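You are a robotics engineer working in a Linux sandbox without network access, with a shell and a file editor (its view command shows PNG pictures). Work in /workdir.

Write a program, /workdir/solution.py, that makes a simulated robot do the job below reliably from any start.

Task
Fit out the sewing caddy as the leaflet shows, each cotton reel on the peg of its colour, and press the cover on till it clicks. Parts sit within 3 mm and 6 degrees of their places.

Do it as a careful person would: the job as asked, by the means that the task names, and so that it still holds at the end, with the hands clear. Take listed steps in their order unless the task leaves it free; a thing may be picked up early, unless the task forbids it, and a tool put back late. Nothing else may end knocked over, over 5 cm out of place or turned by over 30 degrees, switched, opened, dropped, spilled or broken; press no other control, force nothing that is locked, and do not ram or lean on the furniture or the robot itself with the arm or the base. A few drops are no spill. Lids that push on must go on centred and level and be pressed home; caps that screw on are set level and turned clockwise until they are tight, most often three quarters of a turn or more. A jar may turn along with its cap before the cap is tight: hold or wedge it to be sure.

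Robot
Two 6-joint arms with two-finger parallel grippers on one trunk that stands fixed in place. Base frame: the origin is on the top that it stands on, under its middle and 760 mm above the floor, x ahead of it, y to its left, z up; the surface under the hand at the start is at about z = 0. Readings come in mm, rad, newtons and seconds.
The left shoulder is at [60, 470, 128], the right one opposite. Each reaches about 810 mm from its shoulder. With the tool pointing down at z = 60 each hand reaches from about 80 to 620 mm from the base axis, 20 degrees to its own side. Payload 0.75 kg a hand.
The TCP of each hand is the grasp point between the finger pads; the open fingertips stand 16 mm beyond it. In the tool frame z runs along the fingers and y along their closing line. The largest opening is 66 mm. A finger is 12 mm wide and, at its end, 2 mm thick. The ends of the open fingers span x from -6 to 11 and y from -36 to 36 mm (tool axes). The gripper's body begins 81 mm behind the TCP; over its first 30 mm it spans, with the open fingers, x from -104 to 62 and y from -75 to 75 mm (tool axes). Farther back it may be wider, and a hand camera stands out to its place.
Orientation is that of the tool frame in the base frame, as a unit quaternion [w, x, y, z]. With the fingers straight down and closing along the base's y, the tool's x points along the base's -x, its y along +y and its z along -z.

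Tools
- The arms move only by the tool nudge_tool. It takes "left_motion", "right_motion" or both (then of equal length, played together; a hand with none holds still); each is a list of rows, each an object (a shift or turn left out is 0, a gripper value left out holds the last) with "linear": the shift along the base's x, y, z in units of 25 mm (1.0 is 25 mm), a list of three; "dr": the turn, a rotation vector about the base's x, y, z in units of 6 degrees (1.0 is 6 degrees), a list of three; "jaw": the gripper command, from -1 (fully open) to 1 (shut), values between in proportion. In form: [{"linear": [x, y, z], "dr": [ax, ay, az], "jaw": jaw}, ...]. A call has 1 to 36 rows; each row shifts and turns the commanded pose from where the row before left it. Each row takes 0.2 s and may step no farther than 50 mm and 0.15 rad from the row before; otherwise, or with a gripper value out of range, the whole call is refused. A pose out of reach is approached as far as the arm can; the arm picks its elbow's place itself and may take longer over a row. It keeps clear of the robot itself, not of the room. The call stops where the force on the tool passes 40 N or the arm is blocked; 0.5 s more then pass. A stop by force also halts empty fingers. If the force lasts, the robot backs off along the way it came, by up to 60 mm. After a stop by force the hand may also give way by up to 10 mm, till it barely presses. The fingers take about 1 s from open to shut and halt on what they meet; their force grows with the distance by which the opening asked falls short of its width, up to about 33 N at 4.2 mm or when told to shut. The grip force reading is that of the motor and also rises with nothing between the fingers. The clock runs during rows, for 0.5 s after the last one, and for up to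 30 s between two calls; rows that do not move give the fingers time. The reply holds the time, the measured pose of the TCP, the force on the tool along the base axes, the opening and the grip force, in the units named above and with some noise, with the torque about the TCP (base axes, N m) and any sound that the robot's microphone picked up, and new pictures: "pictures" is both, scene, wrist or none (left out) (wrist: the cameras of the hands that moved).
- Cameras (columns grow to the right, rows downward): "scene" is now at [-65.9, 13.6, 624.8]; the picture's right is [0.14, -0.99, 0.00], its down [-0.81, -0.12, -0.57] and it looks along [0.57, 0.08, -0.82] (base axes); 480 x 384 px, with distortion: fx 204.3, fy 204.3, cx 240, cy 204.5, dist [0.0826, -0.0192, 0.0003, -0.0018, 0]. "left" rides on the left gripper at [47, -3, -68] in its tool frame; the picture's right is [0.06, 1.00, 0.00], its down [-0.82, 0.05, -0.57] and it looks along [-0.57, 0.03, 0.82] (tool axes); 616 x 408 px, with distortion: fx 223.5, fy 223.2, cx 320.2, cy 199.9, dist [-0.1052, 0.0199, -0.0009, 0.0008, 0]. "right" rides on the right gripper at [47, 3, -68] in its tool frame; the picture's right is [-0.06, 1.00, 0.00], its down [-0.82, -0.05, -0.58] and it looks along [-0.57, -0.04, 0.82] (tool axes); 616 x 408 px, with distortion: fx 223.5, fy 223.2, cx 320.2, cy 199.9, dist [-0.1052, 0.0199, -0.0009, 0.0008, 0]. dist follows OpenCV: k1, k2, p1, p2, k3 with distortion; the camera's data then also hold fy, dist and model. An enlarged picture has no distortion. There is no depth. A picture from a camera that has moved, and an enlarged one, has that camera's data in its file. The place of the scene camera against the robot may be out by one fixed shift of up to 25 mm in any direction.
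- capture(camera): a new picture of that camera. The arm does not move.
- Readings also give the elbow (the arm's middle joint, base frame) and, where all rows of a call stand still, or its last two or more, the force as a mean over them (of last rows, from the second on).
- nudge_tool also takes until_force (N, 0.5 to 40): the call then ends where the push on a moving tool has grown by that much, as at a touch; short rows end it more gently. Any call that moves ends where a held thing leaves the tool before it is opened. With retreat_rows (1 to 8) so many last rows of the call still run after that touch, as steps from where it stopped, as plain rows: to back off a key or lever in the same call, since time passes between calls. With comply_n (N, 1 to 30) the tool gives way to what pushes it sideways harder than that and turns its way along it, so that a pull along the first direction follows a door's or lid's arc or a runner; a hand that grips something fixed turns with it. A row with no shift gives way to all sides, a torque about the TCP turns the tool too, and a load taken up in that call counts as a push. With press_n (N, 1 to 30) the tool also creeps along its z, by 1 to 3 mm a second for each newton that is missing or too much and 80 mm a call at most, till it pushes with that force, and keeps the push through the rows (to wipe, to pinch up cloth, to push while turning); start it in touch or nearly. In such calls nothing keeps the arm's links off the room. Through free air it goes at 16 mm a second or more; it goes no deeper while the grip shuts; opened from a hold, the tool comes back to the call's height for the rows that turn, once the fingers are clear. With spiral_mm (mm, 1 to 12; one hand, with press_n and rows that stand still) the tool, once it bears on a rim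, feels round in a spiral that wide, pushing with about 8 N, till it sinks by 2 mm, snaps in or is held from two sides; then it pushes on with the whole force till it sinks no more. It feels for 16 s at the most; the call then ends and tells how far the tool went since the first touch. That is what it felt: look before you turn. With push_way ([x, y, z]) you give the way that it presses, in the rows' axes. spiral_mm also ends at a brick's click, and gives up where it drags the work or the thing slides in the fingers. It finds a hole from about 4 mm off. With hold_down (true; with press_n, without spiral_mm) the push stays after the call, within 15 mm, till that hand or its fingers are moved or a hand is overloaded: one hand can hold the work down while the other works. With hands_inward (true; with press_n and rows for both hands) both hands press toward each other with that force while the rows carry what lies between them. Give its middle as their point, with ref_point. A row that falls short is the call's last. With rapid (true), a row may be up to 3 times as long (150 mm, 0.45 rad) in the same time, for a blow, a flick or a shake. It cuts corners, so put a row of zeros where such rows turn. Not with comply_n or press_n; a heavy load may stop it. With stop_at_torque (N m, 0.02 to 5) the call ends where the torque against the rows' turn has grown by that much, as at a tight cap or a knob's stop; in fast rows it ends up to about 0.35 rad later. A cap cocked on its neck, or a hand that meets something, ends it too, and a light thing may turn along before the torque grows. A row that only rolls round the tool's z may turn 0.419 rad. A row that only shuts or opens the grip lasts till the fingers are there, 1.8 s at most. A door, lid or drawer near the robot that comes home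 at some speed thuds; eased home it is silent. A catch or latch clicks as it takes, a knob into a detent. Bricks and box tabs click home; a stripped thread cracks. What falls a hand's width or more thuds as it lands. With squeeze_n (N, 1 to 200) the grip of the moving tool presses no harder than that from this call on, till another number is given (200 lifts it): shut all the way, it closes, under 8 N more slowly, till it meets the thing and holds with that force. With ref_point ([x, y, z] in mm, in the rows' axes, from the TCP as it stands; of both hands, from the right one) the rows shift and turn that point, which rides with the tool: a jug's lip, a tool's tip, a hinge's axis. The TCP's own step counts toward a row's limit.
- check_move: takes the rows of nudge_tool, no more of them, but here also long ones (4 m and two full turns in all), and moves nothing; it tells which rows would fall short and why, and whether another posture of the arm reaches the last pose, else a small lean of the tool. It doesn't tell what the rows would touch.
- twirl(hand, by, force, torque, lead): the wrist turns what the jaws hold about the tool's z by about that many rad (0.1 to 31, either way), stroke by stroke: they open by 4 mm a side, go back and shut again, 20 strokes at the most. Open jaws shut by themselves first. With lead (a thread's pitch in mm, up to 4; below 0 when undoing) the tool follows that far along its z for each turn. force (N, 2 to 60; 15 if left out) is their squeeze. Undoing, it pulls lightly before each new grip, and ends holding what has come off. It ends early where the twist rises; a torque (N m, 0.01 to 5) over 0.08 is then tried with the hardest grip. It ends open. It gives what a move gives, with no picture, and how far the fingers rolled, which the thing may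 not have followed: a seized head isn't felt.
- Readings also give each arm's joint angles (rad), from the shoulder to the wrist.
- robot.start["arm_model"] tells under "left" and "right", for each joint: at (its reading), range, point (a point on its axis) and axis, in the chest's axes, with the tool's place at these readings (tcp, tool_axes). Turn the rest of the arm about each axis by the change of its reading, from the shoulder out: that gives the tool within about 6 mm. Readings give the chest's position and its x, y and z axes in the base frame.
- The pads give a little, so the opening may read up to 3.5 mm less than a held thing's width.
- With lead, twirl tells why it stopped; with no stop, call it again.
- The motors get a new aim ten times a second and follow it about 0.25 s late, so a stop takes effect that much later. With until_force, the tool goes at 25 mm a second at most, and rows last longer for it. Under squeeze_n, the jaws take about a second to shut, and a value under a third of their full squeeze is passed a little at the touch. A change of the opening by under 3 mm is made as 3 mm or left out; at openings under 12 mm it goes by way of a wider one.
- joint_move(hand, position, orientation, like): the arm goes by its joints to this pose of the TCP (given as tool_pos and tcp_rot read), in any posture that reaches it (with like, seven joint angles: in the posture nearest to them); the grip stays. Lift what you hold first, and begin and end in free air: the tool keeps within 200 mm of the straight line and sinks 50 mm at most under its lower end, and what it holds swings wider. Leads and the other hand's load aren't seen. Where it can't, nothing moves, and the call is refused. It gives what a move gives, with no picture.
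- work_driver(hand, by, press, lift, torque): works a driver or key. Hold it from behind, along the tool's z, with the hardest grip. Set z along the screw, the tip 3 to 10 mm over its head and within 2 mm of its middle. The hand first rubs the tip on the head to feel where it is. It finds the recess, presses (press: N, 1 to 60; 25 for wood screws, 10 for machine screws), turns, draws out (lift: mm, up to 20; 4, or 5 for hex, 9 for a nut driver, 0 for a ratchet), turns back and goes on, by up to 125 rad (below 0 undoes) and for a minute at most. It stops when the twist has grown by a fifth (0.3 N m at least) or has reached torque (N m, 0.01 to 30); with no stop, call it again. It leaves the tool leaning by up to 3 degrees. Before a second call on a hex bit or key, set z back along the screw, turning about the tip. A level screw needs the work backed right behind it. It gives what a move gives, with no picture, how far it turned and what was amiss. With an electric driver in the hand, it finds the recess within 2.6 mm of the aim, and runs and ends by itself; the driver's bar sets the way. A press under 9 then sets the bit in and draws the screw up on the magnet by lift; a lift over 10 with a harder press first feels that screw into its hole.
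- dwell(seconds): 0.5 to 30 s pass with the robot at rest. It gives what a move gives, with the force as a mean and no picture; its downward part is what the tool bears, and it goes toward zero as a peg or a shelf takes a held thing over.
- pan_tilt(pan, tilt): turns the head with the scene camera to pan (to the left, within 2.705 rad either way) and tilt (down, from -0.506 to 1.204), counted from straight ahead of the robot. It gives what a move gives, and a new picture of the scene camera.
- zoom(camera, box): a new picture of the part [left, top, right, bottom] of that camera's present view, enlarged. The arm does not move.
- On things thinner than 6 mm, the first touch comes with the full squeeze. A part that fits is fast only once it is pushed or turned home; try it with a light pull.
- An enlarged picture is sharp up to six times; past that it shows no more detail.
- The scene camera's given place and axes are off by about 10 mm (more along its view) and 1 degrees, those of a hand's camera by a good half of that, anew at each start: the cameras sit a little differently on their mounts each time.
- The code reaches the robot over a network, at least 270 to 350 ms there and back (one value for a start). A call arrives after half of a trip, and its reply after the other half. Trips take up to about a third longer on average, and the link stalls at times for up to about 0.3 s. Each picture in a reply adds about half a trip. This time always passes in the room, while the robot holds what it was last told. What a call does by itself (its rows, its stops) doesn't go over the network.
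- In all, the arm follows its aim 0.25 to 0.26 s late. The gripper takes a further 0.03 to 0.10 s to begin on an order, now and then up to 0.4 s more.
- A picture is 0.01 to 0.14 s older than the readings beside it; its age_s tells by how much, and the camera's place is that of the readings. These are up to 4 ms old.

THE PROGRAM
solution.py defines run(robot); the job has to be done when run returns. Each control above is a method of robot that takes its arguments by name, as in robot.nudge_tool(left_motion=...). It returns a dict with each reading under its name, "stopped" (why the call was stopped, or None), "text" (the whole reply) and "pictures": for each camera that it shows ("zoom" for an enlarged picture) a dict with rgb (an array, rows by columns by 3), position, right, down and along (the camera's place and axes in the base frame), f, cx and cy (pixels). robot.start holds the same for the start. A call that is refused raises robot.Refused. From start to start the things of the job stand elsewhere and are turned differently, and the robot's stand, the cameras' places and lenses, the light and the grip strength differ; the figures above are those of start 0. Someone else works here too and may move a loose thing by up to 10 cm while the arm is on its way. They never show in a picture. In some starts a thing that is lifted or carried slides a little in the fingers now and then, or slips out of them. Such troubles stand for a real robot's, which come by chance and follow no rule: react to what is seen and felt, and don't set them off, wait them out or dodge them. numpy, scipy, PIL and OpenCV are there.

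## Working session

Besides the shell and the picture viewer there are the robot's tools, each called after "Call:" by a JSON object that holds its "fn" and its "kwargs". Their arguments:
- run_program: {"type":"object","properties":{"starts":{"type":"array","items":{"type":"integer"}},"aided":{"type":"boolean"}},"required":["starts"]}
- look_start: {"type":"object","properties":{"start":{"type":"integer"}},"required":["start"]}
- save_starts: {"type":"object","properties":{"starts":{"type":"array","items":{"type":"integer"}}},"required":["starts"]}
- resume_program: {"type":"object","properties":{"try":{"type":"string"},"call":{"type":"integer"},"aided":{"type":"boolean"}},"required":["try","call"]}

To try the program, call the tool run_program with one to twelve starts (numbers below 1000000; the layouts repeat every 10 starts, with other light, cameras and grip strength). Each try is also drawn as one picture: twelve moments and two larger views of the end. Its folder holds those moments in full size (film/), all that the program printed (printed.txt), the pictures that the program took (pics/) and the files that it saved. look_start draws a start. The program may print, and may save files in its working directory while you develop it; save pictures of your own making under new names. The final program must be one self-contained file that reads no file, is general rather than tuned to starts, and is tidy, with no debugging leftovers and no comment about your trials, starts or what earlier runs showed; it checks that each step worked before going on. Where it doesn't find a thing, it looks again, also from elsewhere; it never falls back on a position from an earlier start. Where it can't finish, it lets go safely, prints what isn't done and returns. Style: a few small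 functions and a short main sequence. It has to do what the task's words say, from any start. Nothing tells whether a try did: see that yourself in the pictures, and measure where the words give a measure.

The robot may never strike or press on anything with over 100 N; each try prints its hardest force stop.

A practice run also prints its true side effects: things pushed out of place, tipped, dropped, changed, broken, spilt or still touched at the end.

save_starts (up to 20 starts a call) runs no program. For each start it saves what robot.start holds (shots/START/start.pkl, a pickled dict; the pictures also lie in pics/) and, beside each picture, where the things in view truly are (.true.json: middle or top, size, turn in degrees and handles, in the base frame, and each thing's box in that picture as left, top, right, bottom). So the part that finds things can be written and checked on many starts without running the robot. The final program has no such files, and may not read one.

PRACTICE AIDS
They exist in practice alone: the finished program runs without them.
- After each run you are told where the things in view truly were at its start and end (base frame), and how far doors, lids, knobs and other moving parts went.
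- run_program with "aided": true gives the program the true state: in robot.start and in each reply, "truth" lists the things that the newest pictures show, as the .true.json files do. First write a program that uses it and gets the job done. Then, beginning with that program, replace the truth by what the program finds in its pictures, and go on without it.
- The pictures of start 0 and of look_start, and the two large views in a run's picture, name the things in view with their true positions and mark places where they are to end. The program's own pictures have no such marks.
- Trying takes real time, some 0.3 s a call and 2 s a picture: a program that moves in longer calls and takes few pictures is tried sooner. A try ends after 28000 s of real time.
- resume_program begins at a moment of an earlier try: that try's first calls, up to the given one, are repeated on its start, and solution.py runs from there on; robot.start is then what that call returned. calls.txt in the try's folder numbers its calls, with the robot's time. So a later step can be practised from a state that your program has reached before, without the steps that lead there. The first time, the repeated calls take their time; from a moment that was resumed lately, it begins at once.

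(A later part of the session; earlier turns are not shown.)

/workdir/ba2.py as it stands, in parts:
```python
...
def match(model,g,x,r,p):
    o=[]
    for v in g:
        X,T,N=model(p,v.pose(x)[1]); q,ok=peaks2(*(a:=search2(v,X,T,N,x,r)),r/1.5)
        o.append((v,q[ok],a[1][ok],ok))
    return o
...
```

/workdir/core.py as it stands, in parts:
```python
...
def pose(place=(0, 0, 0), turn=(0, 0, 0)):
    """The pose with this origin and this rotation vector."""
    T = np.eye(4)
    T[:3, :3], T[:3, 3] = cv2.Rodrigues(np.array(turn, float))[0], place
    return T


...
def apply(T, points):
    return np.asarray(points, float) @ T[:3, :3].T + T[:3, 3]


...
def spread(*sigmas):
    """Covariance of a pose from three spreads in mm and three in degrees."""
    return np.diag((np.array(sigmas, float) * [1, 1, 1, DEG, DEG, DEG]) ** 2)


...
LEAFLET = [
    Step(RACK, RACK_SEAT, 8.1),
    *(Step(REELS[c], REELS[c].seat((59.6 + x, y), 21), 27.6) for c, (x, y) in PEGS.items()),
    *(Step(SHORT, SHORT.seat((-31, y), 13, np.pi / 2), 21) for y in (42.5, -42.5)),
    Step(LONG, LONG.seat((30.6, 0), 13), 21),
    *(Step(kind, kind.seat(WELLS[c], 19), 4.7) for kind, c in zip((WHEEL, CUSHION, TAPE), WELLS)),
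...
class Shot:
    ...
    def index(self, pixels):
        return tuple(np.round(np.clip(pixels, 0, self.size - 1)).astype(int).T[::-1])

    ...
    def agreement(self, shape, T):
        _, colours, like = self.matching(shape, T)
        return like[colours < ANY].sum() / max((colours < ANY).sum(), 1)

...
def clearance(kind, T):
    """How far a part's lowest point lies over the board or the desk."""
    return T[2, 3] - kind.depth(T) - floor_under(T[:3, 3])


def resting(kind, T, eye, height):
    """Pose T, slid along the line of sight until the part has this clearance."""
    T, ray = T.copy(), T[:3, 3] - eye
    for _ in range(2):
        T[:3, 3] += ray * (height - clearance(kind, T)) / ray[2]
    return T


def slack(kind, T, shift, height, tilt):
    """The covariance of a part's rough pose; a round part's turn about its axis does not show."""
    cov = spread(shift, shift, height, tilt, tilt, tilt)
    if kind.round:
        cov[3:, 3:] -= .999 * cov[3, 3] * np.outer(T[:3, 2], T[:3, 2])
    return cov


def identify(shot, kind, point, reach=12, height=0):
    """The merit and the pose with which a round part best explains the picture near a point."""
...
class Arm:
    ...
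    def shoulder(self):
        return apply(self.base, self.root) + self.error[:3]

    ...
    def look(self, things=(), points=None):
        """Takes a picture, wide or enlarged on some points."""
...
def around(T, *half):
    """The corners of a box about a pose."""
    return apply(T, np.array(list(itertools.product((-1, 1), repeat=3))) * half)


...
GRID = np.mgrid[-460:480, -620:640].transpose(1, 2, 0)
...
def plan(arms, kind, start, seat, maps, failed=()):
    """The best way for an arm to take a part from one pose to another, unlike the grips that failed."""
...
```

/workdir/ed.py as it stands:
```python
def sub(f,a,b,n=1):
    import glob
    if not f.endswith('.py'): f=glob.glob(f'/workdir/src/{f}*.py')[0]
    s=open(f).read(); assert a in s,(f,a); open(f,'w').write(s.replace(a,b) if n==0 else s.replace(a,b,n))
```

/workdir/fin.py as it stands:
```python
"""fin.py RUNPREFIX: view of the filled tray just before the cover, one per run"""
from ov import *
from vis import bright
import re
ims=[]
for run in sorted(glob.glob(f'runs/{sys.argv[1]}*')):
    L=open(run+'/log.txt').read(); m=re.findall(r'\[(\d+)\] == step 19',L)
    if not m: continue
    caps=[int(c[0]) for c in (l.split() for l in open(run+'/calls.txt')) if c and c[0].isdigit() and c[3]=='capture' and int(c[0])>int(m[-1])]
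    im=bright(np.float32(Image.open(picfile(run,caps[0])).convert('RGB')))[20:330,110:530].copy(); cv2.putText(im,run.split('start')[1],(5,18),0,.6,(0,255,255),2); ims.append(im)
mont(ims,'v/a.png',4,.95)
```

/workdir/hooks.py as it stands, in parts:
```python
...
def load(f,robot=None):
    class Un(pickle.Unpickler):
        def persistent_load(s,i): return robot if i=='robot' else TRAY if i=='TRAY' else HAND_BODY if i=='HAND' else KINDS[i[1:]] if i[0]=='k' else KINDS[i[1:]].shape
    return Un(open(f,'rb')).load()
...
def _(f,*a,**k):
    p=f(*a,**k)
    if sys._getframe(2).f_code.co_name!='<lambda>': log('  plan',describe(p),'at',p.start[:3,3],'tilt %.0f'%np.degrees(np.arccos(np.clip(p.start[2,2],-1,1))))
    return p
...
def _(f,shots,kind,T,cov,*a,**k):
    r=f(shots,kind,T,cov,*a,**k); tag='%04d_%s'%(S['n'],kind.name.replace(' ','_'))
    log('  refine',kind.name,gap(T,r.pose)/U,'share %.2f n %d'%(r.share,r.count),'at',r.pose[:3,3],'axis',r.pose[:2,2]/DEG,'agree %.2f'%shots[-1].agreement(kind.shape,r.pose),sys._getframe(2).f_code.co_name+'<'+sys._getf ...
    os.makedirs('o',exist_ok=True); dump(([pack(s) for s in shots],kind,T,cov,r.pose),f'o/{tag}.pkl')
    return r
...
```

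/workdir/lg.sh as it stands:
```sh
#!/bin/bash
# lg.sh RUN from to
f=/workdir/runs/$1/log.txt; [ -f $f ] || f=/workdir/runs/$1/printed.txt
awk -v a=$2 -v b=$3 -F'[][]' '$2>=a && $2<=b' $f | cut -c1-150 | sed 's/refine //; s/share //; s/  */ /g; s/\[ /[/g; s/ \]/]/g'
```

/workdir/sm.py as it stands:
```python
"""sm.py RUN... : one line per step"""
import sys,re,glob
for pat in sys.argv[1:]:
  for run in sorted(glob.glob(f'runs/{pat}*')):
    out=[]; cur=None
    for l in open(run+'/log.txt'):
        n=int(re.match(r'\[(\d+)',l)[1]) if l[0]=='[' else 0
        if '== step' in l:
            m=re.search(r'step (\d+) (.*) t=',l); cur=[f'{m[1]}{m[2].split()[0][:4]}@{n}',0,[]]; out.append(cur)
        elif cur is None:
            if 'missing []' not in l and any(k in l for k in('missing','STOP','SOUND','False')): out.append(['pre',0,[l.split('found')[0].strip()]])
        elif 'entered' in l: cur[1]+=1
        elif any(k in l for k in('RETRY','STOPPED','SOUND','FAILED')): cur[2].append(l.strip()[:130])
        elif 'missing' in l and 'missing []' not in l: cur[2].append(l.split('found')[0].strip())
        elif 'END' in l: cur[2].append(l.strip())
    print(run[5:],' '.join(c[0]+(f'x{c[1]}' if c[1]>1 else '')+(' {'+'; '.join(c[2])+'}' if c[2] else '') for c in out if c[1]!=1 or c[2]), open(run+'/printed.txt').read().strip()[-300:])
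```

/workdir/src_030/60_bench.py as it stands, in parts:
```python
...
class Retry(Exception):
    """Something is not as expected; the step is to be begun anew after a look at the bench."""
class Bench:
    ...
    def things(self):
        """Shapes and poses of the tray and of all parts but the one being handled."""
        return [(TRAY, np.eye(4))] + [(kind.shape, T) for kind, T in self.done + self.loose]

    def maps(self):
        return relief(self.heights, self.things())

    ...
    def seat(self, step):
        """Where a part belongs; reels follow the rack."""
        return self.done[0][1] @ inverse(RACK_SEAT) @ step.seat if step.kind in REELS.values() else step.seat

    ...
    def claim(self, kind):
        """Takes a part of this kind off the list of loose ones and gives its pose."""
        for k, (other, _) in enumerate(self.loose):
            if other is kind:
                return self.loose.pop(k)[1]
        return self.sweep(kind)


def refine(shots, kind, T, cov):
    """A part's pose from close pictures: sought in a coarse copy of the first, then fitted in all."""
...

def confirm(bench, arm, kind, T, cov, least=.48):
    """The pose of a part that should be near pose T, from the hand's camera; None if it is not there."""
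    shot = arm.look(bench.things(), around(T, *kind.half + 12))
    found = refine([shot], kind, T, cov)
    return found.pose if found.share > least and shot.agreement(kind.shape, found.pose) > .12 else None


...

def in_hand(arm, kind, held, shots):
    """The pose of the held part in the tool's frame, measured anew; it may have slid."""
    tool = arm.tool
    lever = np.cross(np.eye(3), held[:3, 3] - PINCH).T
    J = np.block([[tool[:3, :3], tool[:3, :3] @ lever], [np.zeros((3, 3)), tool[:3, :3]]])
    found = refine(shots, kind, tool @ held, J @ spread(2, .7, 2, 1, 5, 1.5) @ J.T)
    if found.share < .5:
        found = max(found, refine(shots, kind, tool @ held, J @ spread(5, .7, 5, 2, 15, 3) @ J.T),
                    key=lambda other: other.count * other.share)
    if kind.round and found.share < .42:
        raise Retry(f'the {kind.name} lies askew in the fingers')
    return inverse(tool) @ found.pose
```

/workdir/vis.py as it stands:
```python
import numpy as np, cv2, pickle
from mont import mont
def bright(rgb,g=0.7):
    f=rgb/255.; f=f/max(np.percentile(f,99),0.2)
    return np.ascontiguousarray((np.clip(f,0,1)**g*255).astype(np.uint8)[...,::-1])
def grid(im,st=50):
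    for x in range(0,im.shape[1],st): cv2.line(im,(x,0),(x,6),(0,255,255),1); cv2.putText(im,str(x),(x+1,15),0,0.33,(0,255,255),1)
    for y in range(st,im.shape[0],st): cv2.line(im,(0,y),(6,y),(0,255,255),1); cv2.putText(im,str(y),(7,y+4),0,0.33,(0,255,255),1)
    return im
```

Call:
{"fn": "run_program", "kwargs": {"starts": [1013,1004]}}

```text
start 1013: the program ran to its end; ended at 1864 s after 890 calls; force stops 0; side effects: none; picture: runs/032_start1013/film.png
truly, at the start (base frame, mm): reel rack middle [408.0, 15.0, 35.0], turned -90.0 degrees; red cotton reel middle [392.0, 192.0, 29.0], turned -90.0 degrees; orange cotton reel middle [539.0, 234.0, 12.0], turned 97.0 degrees; yellow cotton reel middle [325.0, 192.0, 29.0], turned -90.0 degrees; green cotton reel middle [421.0, 318.0, 29.0], turned 86.0 degrees; blue cotton reel middle [193.0, 421.0, 20.0], turned 156.0 degrees; purple cotton reel middle [392.0, 252.0, 29.0], turned -90.0 degrees; long divider middle [460.0, 15.0, 27.0], turned -90.0 degrees; short divider middle [490.0, 90.0, 27.0], turned -90.0 degrees; short divider middle [490.0, -60.0, 27.0], turned -90.0 degrees; needle wheel middle [77.0, 181.0, 9.0], turned -176.0 degrees; tape measure middle [195.0, 192.0, 18.0], turned -90.0 degrees; pin cushion middle [325.0, 252.0, 25.0], turned -90.0 degrees; brass thimble middle [226.0, 241.0, 20.0], turned 109.0 degrees; white bobbin middle [333.0, 428.0, 6.0], turned 124.0 degrees; white bobbin middle [151.0, 249.0, 10.0], turned 84.0 degrees
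truly, at the end (base frame, mm): reel rack middle [322.0, 15.0, 31.0], turned -90.0 degrees; red cotton reel middle [327.0, 115.0, 41.0], turned 178.0 degrees; orange cotton reel middle [326.0, 75.0, 41.0], turned -25.0 degrees; yellow cotton reel middle [326.0, 35.0, 41.0], turned -108.0 degrees; green cotton reel middle [326.0, -4.0, 41.0], turned 107.0 degrees; blue cotton reel middle [326.0, -45.0, 41.0], turned 180.0 degrees; purple cotton reel middle [325.0, -85.0, 41.0], turned 143.0 degrees; long divider middle [293.0, 15.0, 31.0], turned -90.0 degrees; short divider middle [232.0, 57.0, 31.0], turned 0.0 degrees; short divider middle [232.0, -27.0, 31.0], turned 180.0 degrees; needle wheel middle [212.0, 99.0, 28.0], turned -131.0 degrees; tape measure middle [212.0, -71.0, 28.0], turned -164.0 degrees; pin cushion middle [213.0, 14.0, 35.0], turned -176.0 degrees; brass thimble middle [264.0, 100.0, 30.0], turned -165.0 degrees; white bobbin middle [264.0, -71.0, 25.0], turned 109.0 degrees; white bobbin middle [264.0, -70.0, 48.0], turned -10.0 degrees

start 1004: the program ran to its end; ended at 1915 s after 944 calls; force stops 0; side effects: none; picture: runs/032_start1004/film.png
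truly, at the start (base frame, mm): reel rack middle [458.0, 15.0, 35.0], turned -90.0 degrees; red cotton reel middle [442.0, 192.0, 29.0], turned -90.0 degrees; orange cotton reel middle [540.0, 187.0, 29.0], turned 139.0 degrees; yellow cotton reel middle [375.0, 192.0, 29.0], turned -90.0 degrees; green cotton reel middle [482.0, 369.0, 12.0], turned 4.0 degrees; blue cotton reel middle [119.0, 167.0, 20.0], turned -22.0 degrees; purple cotton reel middle [442.0, 252.0, 29.0], turned -90.0 degrees; long divider middle [510.0, 15.0, 27.0], turned -90.0 degrees; short divider middle [540.0, 90.0, 27.0], turned -90.0 degrees; short divider middle [540.0, -60.0, 27.0], turned -90.0 degrees; needle wheel middle [219.0, 442.0, 9.0], turned -12.0 degrees; tape measure middle [217.0, 201.0, 18.0], turned -175.0 degrees; pin cushion middle [375.0, 252.0, 25.0], turned -90.0 degrees; brass thimble middle [310.0, 229.0, 20.0], turned 70.0 degrees; white bobbin middle [245.0, 356.0, 6.0], turned 141.0 degrees; white bobbin middle [304.0, 263.0, 15.0], turned 1.0 degrees
truly, at the end (base frame, mm): reel rack middle [373.0, 14.0, 31.0], turned -90.0 degrees; red cotton reel middle [378.0, 113.0, 41.0], turned 59.0 degrees; orange cotton reel middle [378.0, 73.0, 41.0], turned 35.0 degrees; yellow cotton reel middle [377.0, 33.0, 41.0], turned 32.0 degrees; green cotton reel middle [377.0, -7.0, 41.0], turned -111.0 degrees; blue cotton reel middle [377.0, -47.0, 41.0], turned -109.0 degrees; purple cotton reel middle [377.0, -87.0, 41.0], turned 18.0 degrees; long divider middle [343.0, 13.0, 31.0], turned -90.0 degrees; short divider middle [283.0, 57.0, 31.0], turned 0.0 degrees; short divider middle [282.0, -27.0, 31.0], turned 180.0 degrees; needle wheel middle [264.0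, 99.0, 28.0], turned -86.0 degrees; tape measure middle [263.0, -71.0, 28.0], turned -176.0 degrees; pin cushion middle [263.0, 14.0, 35.0], turned 167.0 degrees; brass thimble middle [315.0, 101.0, 30.0], turned 85.0 degrees; white bobbin middle [314.0, -71.0, 25.0], turned -125.0 degrees; white bobbin middle [315.0, -71.0, 48.0], turned -7.0 degrees
```

```bash
cd /workdir; export OMP_NUM_THREADS=1 OPENBLAS_NUM_THREADS=1; python sm.py 032; grep -h -c STOPOVER runs/032*/log.txt; grep -h STOPOVER runs/032*/log.txt | cut -c1-110; python fin.py 032
```

```text
032_start1004 6purp@308 {[314] RETRY the purple reel is not where it was} 7shor@406x3 11pin@560x2 19cove@909 {[937] SOUND 'snap'; [944] END t=1915} 
032_start1013 16bobb@667 {[679] RETRY the bobbin is not where it was; [726]   survey missing ['bobbin']} 18bobb@796 {[798]   survey missing ['bobbin']} 19cove@849 {[883] SOUND 'snap'; [890] END t=1864} 
12
12
[94] STOPOVER red reel 0.0042657443082150205 1.8210513994858113 [-54.  280.   21.8]
[138] STOPOVER orange reel 0.02354874955952032 1.5383271790979434 [-54.  280.   21.8]
[184] STOPOVER yellow reel 0.021514602261006252 3.1970703719868068 [101.  177.   21.8]
[225] STOPOVER green reel 1.3003541702679648 2.3043912297459155 [101.  177.   21.8]
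[269] STOPOVER blue reel 0.12914878114330533 3.748006807028437 [101.  177.   21.8]
[363] STOPOVER purple reel 0.6127680537525841 3.2751847945302943 [100.  178.   21.8]
[627] STOPOVER chalk pencil 0.0019975554415346173 1.377472660171943 [ 74.  236.   16.7]
[673] STOPOVER needle case 0.003070031004472901 1.4122584945468044 [ 74.  236.   16.7]
[719] STOPOVER thimble 0.4871885329521704 2.5631940689342545 [ 71.  218.   18.8]
[762] STOPOVER bobbin 0.6457754993696254 5.552086800389648 [ 71.  218.   19.5]
[805] STOPOVER bobbin 0.23536005331761364 5.090541327524676 [ 70.  216.   19.5]
[868] STOPOVER bobbin 0.23364406029777704 4.760244224051463 [ -5.  232.   19.5]
[98] STOPOVER red reel 0.005345823889652495 1.7852423952128147 [ -1.  275.   21.8]
[151] STOPOVER orange reel 1.3393583409814465 1.3393583409814465 [ -1.  275.   21.8]
[196] STOPOVER yellow reel 0.002016518934168054 1.6520835571376726 [ -1.  275.   21.8]
[242] STOPOVER green reel 0.004115930871152624 1.4830170847085067 [ -1.  275.   21.8]
[289] STOPOVER blue reel 0.7727626921819861 1.5093515791621848 [ -1.  275.   21.8]
[337] STOPOVER purple reel 0.18986431215443603 1.5018145807418442 [ -1.  275.   21.8]
[548] STOPOVER chalk pencil 0.007149746943093147 1.3589505938150461 [ 65.  244.   16.7]
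[589] STOPOVER needle case 0.006236111838038523 1.4517424695101233 [ 65.  244.   16.7]
[628] STOPOVER thimble 0.49029736503236776 2.324488340941765 [ 65.  244.   18.8]
[673] STOPOVER bobbin 0.5510420232674293 2.165290454489859 [ 65.  244.   19.5]
[757] STOPOVER bobbin 0.02533039225298937 4.517057245528243 [ -5.  232.   19.5]
[804] STOPOVER bobbin 0.47295890214236586 1.9434384648985517 [ -5.  232.   19.5]
```

View /workdir/v/a.png

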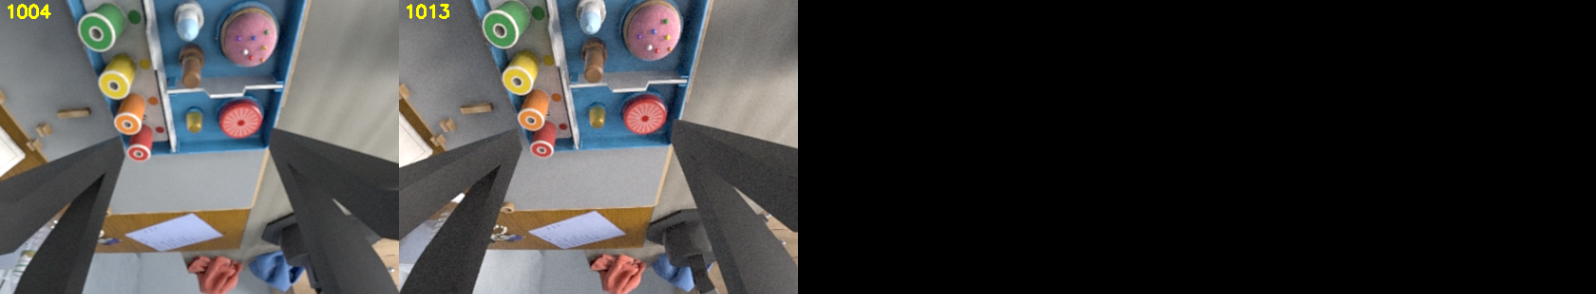

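```bash
cd /workdir; ./lg.sh 032_start1013 667 810 | grep -v "settled\|entered\|lowered" | cut -c1-170; ./lg.sh 032_start1004 308 365| grep -v "settled\|entered\|lowered" | cut -c1-170
```

```text
[667] thimble [0.2 0.6 -1.5 -0.4 -0.2 -0.] 0.90 n 61 at [2.2 85.6 28.5] axis [-0.2 0.4] agree 0.43 confirm<fit_part
[667] == step 16 bobbin t=1387
[667] plan l0.9 -2/54>-30/20 at [-110.1 234.4 8.5] tilt 34
[669] bobbin [-0. 0. 0.1 -0.1 -4.9 -0.] 0.87 n 134 at [-109.8 234.6 9.] axis [-30.9 -0.1] agree 1.00 sight<approach
[670] plan l0.6 -180/-13>-30/20 at [-109.8 234.6 9.] tilt 33
[672] bobbin [-0. 0.1 -0.3 0.5 3.6 0.3] 0.80 n 121 at [-110.9 234.4 9.3] axis [-30.2 -0.] agree 1.00 sight<approach
[673] plan l0.6 -180/-12>-30/20 at [-110.9 234.4 9.3] tilt 32
[673] plan l0.4 0/42>-45/10 at [-110.9 234.4 9.3] tilt 32
[673] plan l0.1 -45/20>-30/20 at [65. 244. 15.2] tilt 0
[673] plan l0.8 -180/33>-90/-25 at [-110.9 234.4 9.3] tilt 32
[673] plan l1.6 90/-45>-0/45 at [65. 244. 19.5] tilt 90
[673] plan l0.8 -180/33>-45/-25 at [-110.9 234.4 9.3] tilt 32
[673] plan l5.0 135/-43>-0/45 at [65. 244. 19.5] tilt 90
[673] plan l0.8 -180/33>-0/-25 at [-110.9 234.4 9.3] tilt 32
[673] plan l1.7 180/-45>-0/45 at [65. 244. 19.5] tilt 90
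[673] plan l0.9 -180/33>45/-25 at [-110.9 234.4 9.3] tilt 32
[673] plan l1.3 45/-50>-0/40 at [65. 244. 19.5] tilt 90
[673] plan l1.0 -180/33>90/-25 at [-110.9 234.4 9.3] tilt 32
[673] plan l1.6 90/-45>-0/45 at [65. 244. 19.5] tilt 90
[673] plan l1.3 -180/33>135/-25 at [-110.9 234.4 9.3] tilt 32
[673] plan l5.0 135/-43>-0/45 at [65. 244. 19.5] tilt 90
[673] plan l1.0 -180/33>180/-25 at [-110.9 234.4 9.3] tilt 32
[673] plan l1.7 180/-45>-0/45 at [65. 244. 19.5] tilt 90
[673] plan l0.9 -180/33>-135/-25 at [-110.9 234.4 9.3] tilt 32
[673] plan l1.3 45/-50>-0/40 at [65. 244. 19.5] tilt 90
[673] STOPOVER bobbin 0.5510420232674293 2.165290454489859 [65. 244. 19.5]
[673] plan l0.9 -180/33>45/-25 at [-110.9 234.4 9.3] tilt 32
[679] RETRY the bobbin is not where it was
[687] bobbin [0.9 -0.3 0.9 -2.7 1. -0.] 0.18 n 27 at [2.9 -85.3 25.9] axis [1. 2.7] agree 0.18 confirm<inspect
[690] bobbin [-0.5 1.3 -0.9 3.9 2.2 -0.] 0.18 n 26 at [1.5 -83.7 24.1] axis [2.2 -3.9] agree 0.17 confirm<inspect
[726] survey missing ['bobbin'] found [('cover', 69, -257, 50, 0), ('bobbin', 72, 415, 6, 0), ('bobbin', -1, 178, 14, 0)]
[726] == step 16 bobbin t=1472
[726] plan l0.1 -15/20>-30/20 at [72.3 415. 5.7] tilt 0
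[728] bobbin [-0.4 0.1 0.5 0. -0.1 -0.] 0.77 n 119 at [71.3 413.3 5.1] axis [-0.1 -0.1] agree 1.00 sight<approach
[729] plan l0.2 -15/15>-30/15 at [71.3 413.3 5.1] tilt 0
[731] bobbin [-0.4 0.2 0.4 -0.2 -0.1 -0.] 0.83 n 124 at [71. 413.5 5.4] axis [-0.2 0.1] agree 1.00 confirm<pick
[733] grip 0.0 -> 18.7 F29 moved [1.4 -0.1 0.4]
[737] bobbin [-0.2 0.3 0.1 -0. -0.1 0.3] 0.79 n 238 at [0. -88.1 88.1] axis [-0. 0.2] agree 0.99 in_hand<look_at_seat
[740] bobbin [-0. 0. 0. -0.1 0. 0.] 0.82 n 246 at [0.1 -85.1 68.] axis [0.1 0.1] agree 0.99 in_hand<look_at_seat
[751] bobbin [-0. 0. -0. 0. 0.1 0.2] 0.79 n 221 at [3.1 -85.6 24.] axis [-0.2 0.3] agree 0.93 in_hand<look_at_seat
[752] grip 25.0 -> 24.8 F0 moved [-0.4 -0.3 -0.1]
[754] bobbin [1.1 -0.8 -1. -0.1 -0.1 0.] 0.80 n 108 at [3.1 -85.8 24.] axis [-0.1 0.1] agree 0.97 confirm<fit_part
[754] == step 17 bobbin t=1541
[754] plan l0.0 -60/20>-75/20 at [-1.2 177.5 14.4] tilt 0
[756] bobbin [-0.1 0.1 0.2 -0. -0.1 -0.] 0.63 n 99 at [-1.1 176.4 14.1] axis [-0.1 0.] agree 1.00 sight<approach
[757] plan l0.0 -60/15>-75/15 at [-1.1 176.4 14.1] tilt 0
[757] plan l0.0 -60/15>-45/15 at [-1.1 176.4 14.1] tilt 0
[757] plan l0.0 -45/20>-75/20 at [-5. 232. 15.2] tilt 0
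[757] plan l3.6 -165/55>-90/-35 at [-1.1 176.4 14.1] tilt 0
[757] plan l1.0 90/-50>-30/40 at [-5. 232. 19.5] tilt 90
[757] plan l3.7 -15/60>-45/-30 at [-1.1 176.4 14.1] tilt 0
[757] plan l3.0 -45/-40>-0/50 at [-5. 232. 19.5] tilt 90
[757] plan l3.6 -165/55>-0/-35 at [-1.1 176.4 14.1] tilt 0
[757] plan l0.9 180/-50>-30/40 at [-5. 232. 19.5] tilt 90
[757] plan l3.7 -165/55>45/-35 at [-1.1 176.4 14.1] tilt 0
[757] plan l1.1 45/-45>-30/45 at [-5. 232. 19.5] tilt 90
[757] plan l3.8 -165/55>90/-35 at [-1.1 176.4 14.1] tilt 0
[757] plan l1.0 90/-50>-30/40 at [-5. 232. 19.5] tilt 90
[757] plan l4.6 -165/55>135/-34 at [-1.1 176.4 14.1] tilt 0
[757] plan l3.0 -45/-40>-0/50 at [-5. 232. 19.5] tilt 90
[757] plan l3.8 -165/55>180/-35 at [-1.1 176.4 14.1] tilt 0
[757] plan l0.9 180/-50>-30/40 at [-5. 232. 19.5] tilt 90
[757] plan l3.6 -165/55>-135/-35 at [-1.1 176.4 14.1] tilt 0
[757] plan l1.1 45/-45>-30/45 at [-5. 232. 19.5] tilt 90
[757] STOPOVER bobbin 0.02533039225298937 4.517057245528243 [-5. 232. 19.5]
[757] plan l3.6 -165/55>-0/-35 at [-1.1 176.4 14.1] tilt 0
[759] bobbin [1.8 0.5 0.5 -0.3 0.4 -0.] 0.90 n 149 at [-3.3 176.5 14.] axis [0.4 0.3] agree 1.00 sight<approach
[760] plan l3.6 -165/55>-0/-35 at [-3.3 176.5 14.] tilt 0
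[762] bobbin [1.4 0.5 0.1 -0. -0. 0.] 0.95 n 151 at [-2. 176.9 14.1] axis [0.4 0.3] agree 1.00 confirm<pick
[766] grip 0.0 -> 18.7 F29 moved [-0. 0.3 -0.]
[770] grip 25.0 -> 24.5 F0 moved [0.1 -0.1 0.]
[771] plan l0.9 180/-50>-30/40 at [-5. 232. 19.5] tilt 90
[773] bobbin [0.3 -0. -0.6 -0. 1.1 -1.4] 0.85 n 138 at [-2.1 230. 16.8] axis [57.3 -0.1] agree 1.00 sight<approach
[774] plan l0.9 180/-50>-30/40 at [-2.1 230. 16.8] tilt 90
[776] bobbin [-0.7 -0.2 0.4 0. -0.4 0.1] 0.90 n 149 at [-2.9 229.8 17.2] axis [-57.3 -0.1] agree 1.00 confirm<pick
[778] grip 0.0 -> 19.4 F28 moved [-0.4 0.6 -0.3]
[782] bobbin [-1.5 1.1 -0.7 0.3 0.3 -0.3] 0.77 n 246 at [-0.9 -83.9 89.] axis [0.2 -0.4] agree 0.98 in_hand<look_at_seat
[785] bobbin [-0. 0. -0. -0. 0. -0.3] 0.84 n 267 at [1.8 -84.3 71.8] axis [-0.2 -0.3] agree 0.98 in_hand<look_at_seat
[793] bobbin [-0.1 0.1 0.1 0.1 -0. -0.6] 0.71 n 214 at [2.6 -85.3 35.7] axis [-0.2 -0.] agree 0.99 in_hand<look_at_seat
[794] grip 25.0 -> 25.2 F0 moved [0.2 -0.4 0.]
[796] bobbin [0.7 -0.5 -1.6 -0.2 -0.3 -0.] 0.90 n 129 at [2.7 -85.5 35.4] axis [-0.3 0.2] agree 0.99 confirm<fit_part
[796] == step 18 bobbin t=1653
[798] survey missing ['bobbin'] found []
[800] survey missing [] found [('bobbin', -111, 234, 9, 35)]
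[800] plan l0.5 -180/-15>-75/20 at [-111.3 234.2 8.5] tilt 35
[802] bobbin [0.2 -0. -0.7 -0. 0. 0.] 0.44 n 32 at [-113.8 234.2 4.7] axis [0. 0.] agree 1.00 sight<approach
[803] bobbin [0. 0.1 -5.6 1.9 3.9 1.2] 0.80 n 121 at [-110.4 234.3 9.5] axis [-30.2 0.1] agree 1.00 sight<approach
[804] plan l0.5 180/-12>-75/20 at [-110.4 234.3 9.5] tilt 32
[804] plan l0.5 180/-17>-45/15 at [-110.4 234.3 9.5] tilt 32
[804] plan l0.0 -45/20>-75/20 at [-5. 232. 15.2] tilt 0
[804] plan l1.8 180/43>-90/-15 at [-110.4 234.3 9.5] tilt 32
[804] plan l0.8 90/-50>-75/40 at [-5. 232. 19.5] tilt 90
[804] plan l1.7 180/43>-45/-15 at [-110.4 234.3 9.5] tilt 32
[804] plan l2.9 -45/-40>-105/50 at [-5. 232. 19.5] tilt 90
[804] plan l1.2 180/18>-0/-40 at [-110.4 234.3 9.5] tilt 32
[804] plan l0.8 180/-50>-75/40 at [-5. 232. 19.5] tilt 90
[804] plan l1.3 180/18>45/-40 at [-110.4 234.3 9.5] tilt 32
[804] plan l1.0 45/-45>-90/45 at [-5. 232. 19.5] tilt 90
[804] plan l1.4 180/18>90/-40 at [-110.4 234.3 9.5] tilt 32
[804] plan l0.8 90/-50>-75/40 at [-5. 232. 19.5] tilt 90
[804] plan l2.6 180/18>135/-38 at [-110.4 234.3 9.5] tilt 32
[804] plan l2.9 -45/-40>-105/50 at [-5. 232. 19.5] tilt 90
[804] plan l1.4 180/18>180/-40 at [-110.4 234.3 9.5] tilt 32
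[804] plan l0.8 180/-50>-75/40 at [-5. 232. 19.5] tilt 90
[804] plan l1.2 180/18>-135/-40 at [-110.4 234.3 9.5] tilt 32
[804] plan l1.0 45/-45>-90/45 at [-5. 232. 19.5] tilt 90
[804] STOPOVER bobbin 0.47295890214236586 1.9434384648985517 [-5. 232. 19.5]
[804] plan l1.2 180/18>-0/-40 at [-110.4 234.3 9.5] tilt 32
[806] bobbin [0.3 -0. 0.2 0.1 1.5 0.1] 0.92 n 153 at [-111.1 234.3 8.4] axis [-30.2 0.1] agree 1.00 sight<approach
[807] plan l0.9 180/28>-0/-30 at [-111.1 234.3 8.4] tilt 32
[809] bobbin [0.2 0.1 0.7 0. -0.2 0.] 0.95 n 160 at [-110.9 234.4 9.1] axis [-30.3 0.1] agree 1.00 confirm<pick
[308] blue reel [1.4 -1.6 0.2 0.4 -0.1 -0.] 0.90 n 159 at [65. -62.1 40.9] axis [-0. -0.4] agree 0.88 confirm<fit_part
[308] == step 6 purple reel t=659
[308] plan l0.6 -30/31>-90/30 at [130.5 237.3 30.1] tilt 2
[314] RETRY the purple reel is not where it was
[321] purple reel [-1.5 -5. -2.7 -4.7 -0.8 -0.] 0.12 n 31 at [61.8 -105.6 38.4] axis [-0.8 4.8] agree 0.15 confirm<inspect
[324] purple reel [0.4 0.4 -0.9 -0.5 2.8 0.] 0.12 n 31 at [63.7 -100.3 40.2] axis [2.8 0.5] agree 0.17 confirm<inspect
[360] survey missing [] found [('cover', 69, -257, 51, 0), ('long divider', 198, 1, 27, 0), ('short divider', 228, 76, 26, 0), ('short divider', 229
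[360] == step 6 purple reel t=690
[360] plan l0.6 -15/30>-90/30 at [173.4 292.2 27.7] tilt 0
[362] purple reel [-0.1 0.1 -0. 0.1 0.4 -0.] 0.94 n 229 at [172. 289.9 27.] axis [0.4 -0.1] agree 0.97 sight<approach
[363] plan l0.6 -15/30>-90/30 at [172. 289.9 27.] tilt 0
[363] plan l0.0 -15/15>-45/15 at [172. 289.9 27.] tilt 0
[363] plan l0.6 -45/30>-90/30 at [100. 178. 29.2] tilt 0
[363] plan l3.0 106/-50>-90/40 at [172. 289.9 27.] tilt 180
[363] plan l2.4 90/-43>-90/45 at [100. 178. 21.8] tilt 90
[363] plan l3.7 106/-50>-45/38 at [172. 289.9 27.] tilt 180
[363] plan l4.9 135/-29>-0/60 at [100. 178. 21.8] tilt 90
[363] plan l3.0 106/-50>-0/40 at [172. 289.9 27.] tilt 180
[363] plan l2.8 180/-45>-90/45 at [100. 178. 21.8] tilt 90
[363] plan l1.0 -105/60>45/-30 at [172. 289.9 27.] tilt 0
[363] plan l4.2 45/-30>-0/60 at [100. 178. 21.8] tilt 90
[363] plan l0.8 -105/60>90/-30 at [172. 289.9 27.] tilt 0
[363] plan l2.4 90/-43>-90/45 at [100. 178. 21.8] tilt 90
[363] plan l1.7 -105/60>135/-29 at [172. 289.9 27.] tilt 0
[363] plan l4.9 135/-29>-0/60 at [100. 178. 21.8] tilt 90
[363] plan l0.9 -105/60>180/-30 at [172. 289.9 27.] tilt 0
[363] plan l2.8 180/-45>-90/45 at [100. 178. 21.8] tilt 90
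[363] plan l1.4 -105/60>-135/-29 at [172. 289.9 27.] tilt 0
[363] plan l4.2 45/-30>-0/60 at [100. 178. 21.8] tilt 90
[363] STOPOVER purple reel 0.6127680537525841 3.2751847945302943 [100. 178. 21.8]
[363] plan l0.8 -105/60>90/-30 at [172. 289.9 27.] tilt 0
[365] purple reel [-0. 0.2 -0.2 0.3 -0.1 0.] 0.78 n 205 at [170.6 289.8 27.9] axis [-0.2 -0.3] agree 0.93 sight<approach
```

```bash
cd /workdir; ls runs/032_start1013/pics | awk -F_ '$1>=668 && $1<=681' | grep png; sed -n 668,682p runs/032_start1013/calls.txt | cut -c1-160; cat mont.py | head -20
```

```text
673_left.png
674_zoom.png
677_zoom.png
679_zoom.png
668 1395.6 s nudge_tool
669 1395.9 s zoom
670 1396.7 s check_move
671 1404.9 s nudge_tool
672 1405.2 s zoom
673 1406.0 s check_move
674 1438.0 s nudge_tool
675 1438.3 s zoom
676 1439.1 s zoom
677 1439.7 s zoom
678 1440.3 s zoom
679 1441.0 s zoom
680 1443.3 s nudge_tool
681 1444.4 s joint_move
682 1452.5 s nudge_tool
import sys,cv2,numpy as np
def mont(files,out,cols=2,s=1.0):
    ims=[cv2.imread(f) if isinstance(f,str) else f for f in files]
    ims=[cv2.resize(i,None,fx=s,fy=s,interpolation=cv2.INTER_CUBIC if s>=1 else cv2.INTER_AREA) for i in ims]
    h=max(i.shape[0] for i in ims); w=max(i.shape[1] for i in ims)
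    rows=(len(ims)+cols-1)//cols
    M=np.zeros((rows*h,cols*w,3),np.uint8)
    for k,i in enumerate(ims):
        M[k//cols*h:k//cols*h+i.shape[0],k%cols*w:k%cols*w+i.shape[1]]=i
    cv2.imwrite(out,M)
if __name__=='__main__':
    mont(sys.argv[4:],sys.argv[1],int(sys.argv[2]),float(sys.argv[3]))
```

```bash
cd /workdir; P=runs/032_start1013/pics; python mont.py v/a.png 3 0.7 $P/674_zoom.png $P/677_zoom.png $P/679_zoom.png; ls $P | grep png | wc -l;  ls $P | grep png | sed -n '150,190p' | tr '\n' ' '
```

```text
336
448_zoom.png 453_left.png 454_zoom.png 455_zoom.png 458_zoom.png 462_zoom.png 465_zoom.png 470_right.png 471_zoom.png 472_zoom.png 474_right.png 475_zoom.png 476_zoom.png 481_right.png 482_zoom.png 483_zoom.png 486_zoom.png 490_zoom.png 493_zoom.png 501_left.png 502_zoom.png 503_zoom.png 505_left.png 506_zoom.png 507_zoom.png 519_left.png 520_zoom.png 521_zoom.png 524_zoom.png 527_zoom.png 530_zoom.png 535_left.png 536_zoom.png 538_left.png 539_zoom.png 542_left.png 543_zoom.png 546_zoom.png 548_zoom.png 551_zoom.png 556_left.png 
```

View /workdir/v/a.png

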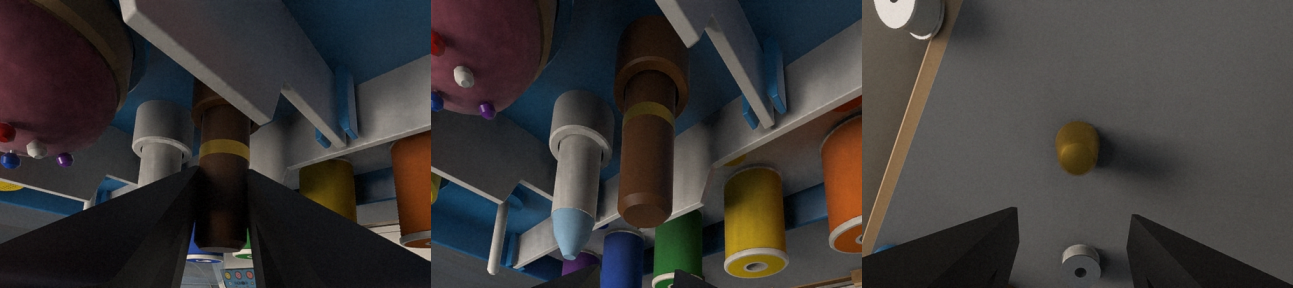

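```bash
cd /workdir; P=runs/032_start1013/pics; ls $P | grep png | awk -F_ '$1>=700 && $1<=760' | tr '\n' ' '; cat pv.py
```

```text
705_left.png 706_zoom.png 708_left.png 709_zoom.png 717_left.png 718_zoom.png 721_zoom.png 723_zoom.png 726_zoom.png 730_zoom.png 731_zoom.png 732_zoom.png 733_zoom.png 734_zoom.png 741_right.png 742_zoom.png 744_right.png 745_zoom.png 747_zoom.png 748_zoom.png 749_zoom.png 750_zoom.png 751_zoom.png 752_zoom.png 753_zoom.png 754_zoom.png 755_zoom.png 756_zoom.png 757_zoom.png 758_zoom.png 759_zoom.png 760_zoom.png """pv.py RUN n... : pictures by call number"""
from ov import *
from vis import bright
ims=[]
for n in sys.argv[2:]:
    im=bright(np.float32(Image.open(picfile('runs/'+sys.argv[1],int(n))).convert('RGB'))); cv2.putText(im,n,(5,18),0,.55,(0,255,255),1); ims.append(im)
mont(ims,'v/a.png',2 if len(ims) in (2,4) else 3,1 if len(ims)<=4 else .8)
```

```bash
cd /workdir; P=runs/032_start1013/pics; python mont.py v/a.png 3 0.7 $P/726_zoom.png $P/730_zoom.png $P/732_zoom.png
```

```text
(no output)
```

View /workdir/v/a.png

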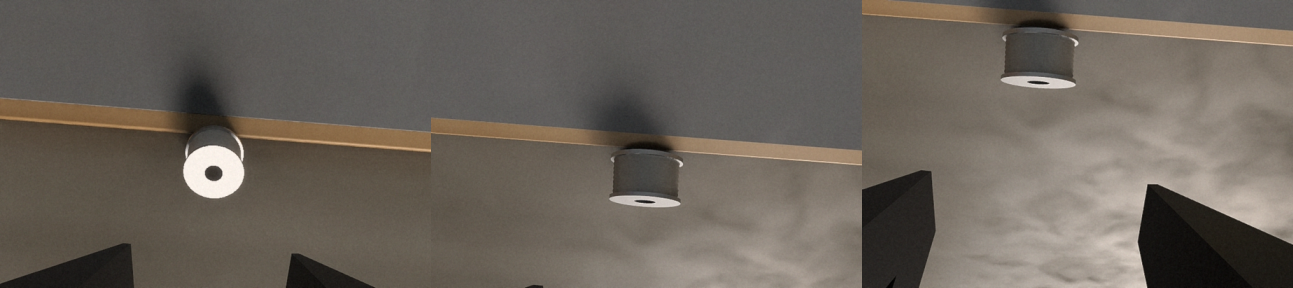

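```bash
cd /workdir; cat > e.py <<'EOF'
from ed import sub
s=open('src/60_bench.py').read()
a=s.index('def confirm('); b=s.index('def in_hand(')
new='''def match(shot, kind, T, cov, least=.48):
    """The pose of a part that should be near pose T in a close picture; None if it is not there."""
    found = refine([shot], kind, T, cov)
    there = found.share > least and shot.agreement(kind.shape, found.pose) > .12
    return found.pose if there else None


def confirm(bench, arm, kind, T, cov, least=.48):
    return match(arm.look(bench.things(), around(T, *kind.half + 12)), kind, T, cov, least)


def sight(bench, arm, kind, T):
    """The pose of a loose part that was seen at pose T; it may lie higher, on other things."""
    for rise in (0, 12, 24, 36, 48):
        height = max(clearance(kind, T), 0) + rise
        guess, cov = resting(kind, T, bench.head.eye, height), spread(4, 4, 2, 1, 1, 2)
        shot = arm.look(bench.things(), around(guess, *kind.half + (22 if kind.round else 12)))
        if kind.round:
            merit, better = identify(shot, kind, apply(guess, kind.mark[2]), 14, height)
            guess = better if merit > kind.least else guess
            cov = slack(kind, guess, 2, 2, .5 if guess[2, 2] > .998 else 4)
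        found = match(shot, kind, guess, cov)
        if found is not None:
            return found
    bench.vacant.append((kind.shape, T))
    raise Retry(f'the {kind.name} is not where it was')


'''
open('src/60_bench.py','w').write(s[:a]+new+s[b:])
sub('hooks.py',"if sys._getframe(2).f_code.co_name!='<lambda>':","if sys._getframe(2).f_code.co_name not in ('<lambda>','<genexpr>'):")
sub('hooks.py',"sys._getframe(2).f_code.co_name+'<'+sys._getframe(3).f_code.co_name)","'<'.join([n for n in (sys._getframe(i).f_code.co_name for i in range(2,6)) if n not in ('match','_','<lambda>')][:2]))")
EOF
python e.py; ./build.sh
cat > t52.py <<'EOF'
from hooks import *
import glob
core.plan=RAW['plan']
run='runs/030_start40'
for dx,dy in ((0,0),(50,0),(50,50),(50,-50),(0,50),(0,-50),(-50,-50),(-100,0),(100,0)):
    out=[]
    for k in (0,1,6,7,8,9,10,12,13,14,15,16,19):
        b,_=load(sorted(glob.glob(run+'/state_%02d_*'%k))[-1]); step=LEAFLET[k]; T=b.claim(step.kind)
        for a in b.arms: a.base=pose((-dx,-dy,0))@a.base
        h=b.heights.copy(); h[(h>=25)&(GRID[...,0]<-100)]=0
        for mid,r,top in [(b.arms[0].base[:2,3],60,700)]+[(a.shoulder[:2],100,200) for a in b.arms]: h=np.maximum(h,top*(np.linalg.norm(GRID-mid,axis=-1)<r))
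        b.heights=h; w=core.plan(b.arms,step.kind,T,b.seat(step),b.maps()); out.append('%d:%s%.1f'%(k,w.arm.side[0],w.cost))
    print((312+dx,15+dy),' '.join(out))
EOF
export OMP_NUM_THREADS=1 OPENBLAS_NUM_THREADS=1; python t52.py; grep -h "^truly, at the start" -r runs/030*/*.txt 2>/dev/null | head -2
```

```text
(312, 15) 0:l0.6 1:l0.0 6:l0.6 7:r1.2 8:l0.7 9:l4.9 10:l0.0 12:l0.3 13:l0.0 14:l0.0 15:l0.5 16:l0.6 19:r0.1
(362, 15) 0:l1.1 1:l0.0 6:l1.2 7:r9.2 8:l2.2 9:l9.3 10:l0.0 12:l0.5 13:l0.0 14:l0.0 15:l0.5 16:l0.7 19:r0.2
(362, 65) 0:l0.5 1:l0.0 6:l0.4 7:linf 8:l1.2 9:l5.6 10:l0.0 12:l0.3 13:l0.0 14:l0.0 15:l0.5 16:l0.1 19:r0.5
(362, -35) 0:r0.8 1:l0.0 6:l6.2 7:r1.8 8:l9.7 9:r9.0 10:l0.0 12:r0.8 13:l0.1 14:l0.0 15:l0.5 16:l2.3 19:r0.1
(312, 65) 0:l0.2 1:l0.0 6:l0.1 7:l3.4 8:l0.4 9:l2.3 10:l0.0 12:l0.1 13:l0.0 14:l0.0 15:l0.5 16:l0.4 19:r0.3
(312, -35) 0:r0.4 1:l0.0 6:l1.5 7:r0.6 8:l2.0 9:r5.3 10:l0.0 12:r0.6 13:l0.0 14:l0.0 15:l0.5 16:l1.9 19:r0.1
(262, -35) 0:r0.2 1:l0.0 6:l0.9 7:r0.3 8:l1.1 9:r1.7 10:l0.0 12:l0.5 13:l0.0 14:l0.0 15:l0.5 16:l1.5 19:r0.1
(212, 15) 0:l0.2 1:l0.0 6:l0.1 7:r0.4 8:l0.3 9:l1.4 10:l0.0 12:l0.1 13:l0.0 14:l0.0 15:l0.5 16:linf 19:r0.1
(412, 15) 0:l2.0 1:l0.0 6:l2.7 7:linf 8:linf 9:linf 10:l0.0 12:l1.1 13:l0.2 14:l0.0 15:l0.5 16:l1.4 19:r0.4
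```

```bash
cd /workdir; sed -i 's/for dx,dy in .*/for dx,dy in ((0,100),(-50,100),(-100,50),(-100,100),(-50,150),(-50,0),(-50,50)):/' t52.py; export OMP_NUM_THREADS=1 OPENBLAS_NUM_THREADS=1; python t52.py; awk 'length>110' core.py | wc -l;  awk 'length>100' core.py | wc -l; wc -l core.py
```

```text
(312, 115) 0:l0.1 1:l0.0 6:l0.0 7:l1.4 8:l0.3 9:l1.6 10:l0.0 12:l0.1 13:l0.0 14:l0.0 15:l0.5 16:l0.1 19:r0.7
(262, 115) 0:l0.1 1:l0.0 6:l0.0 7:l0.6 8:l0.3 9:l0.5 10:l0.0 12:l0.1 13:l0.0 14:l0.0 15:l0.5 16:l1.5 19:r0.5
(212, 65) 0:l0.2 1:l0.0 6:l0.0 7:l0.5 8:l0.3 9:l0.5 10:l0.0 12:l0.1 13:l0.0 14:l0.0 15:l0.5 16:linf 19:r0.1
(212, 115) 0:l0.2 1:l0.0 6:l0.0 7:l0.3 8:l0.3 9:l0.4 10:l0.0 12:l0.1 13:l0.0 14:l0.0 15:l2.1 16:linf 19:r0.4
(262, 165) 0:l0.1 1:l0.0 6:l0.0 7:l0.3 8:l0.3 9:l0.5 10:l0.0 12:l0.2 13:l0.0 14:l0.0 15:l1.6 16:l0.5 19:r1.0
(262, 15) 0:l0.3 1:l0.0 6:l0.2 7:r0.6 8:l0.4 9:l2.0 10:l0.0 12:l0.3 13:l0.0 14:l0.0 15:l0.5 16:l1.6 19:r0.1
(262, 65) 0:l0.2 1:l0.0 6:l0.0 7:l1.1 8:l0.3 9:l1.4 10:l0.0 12:l0.1 13:l0.0 14:l0.0 15:l0.5 16:l1.8 19:r0.2
22
82
1628 core.py
```

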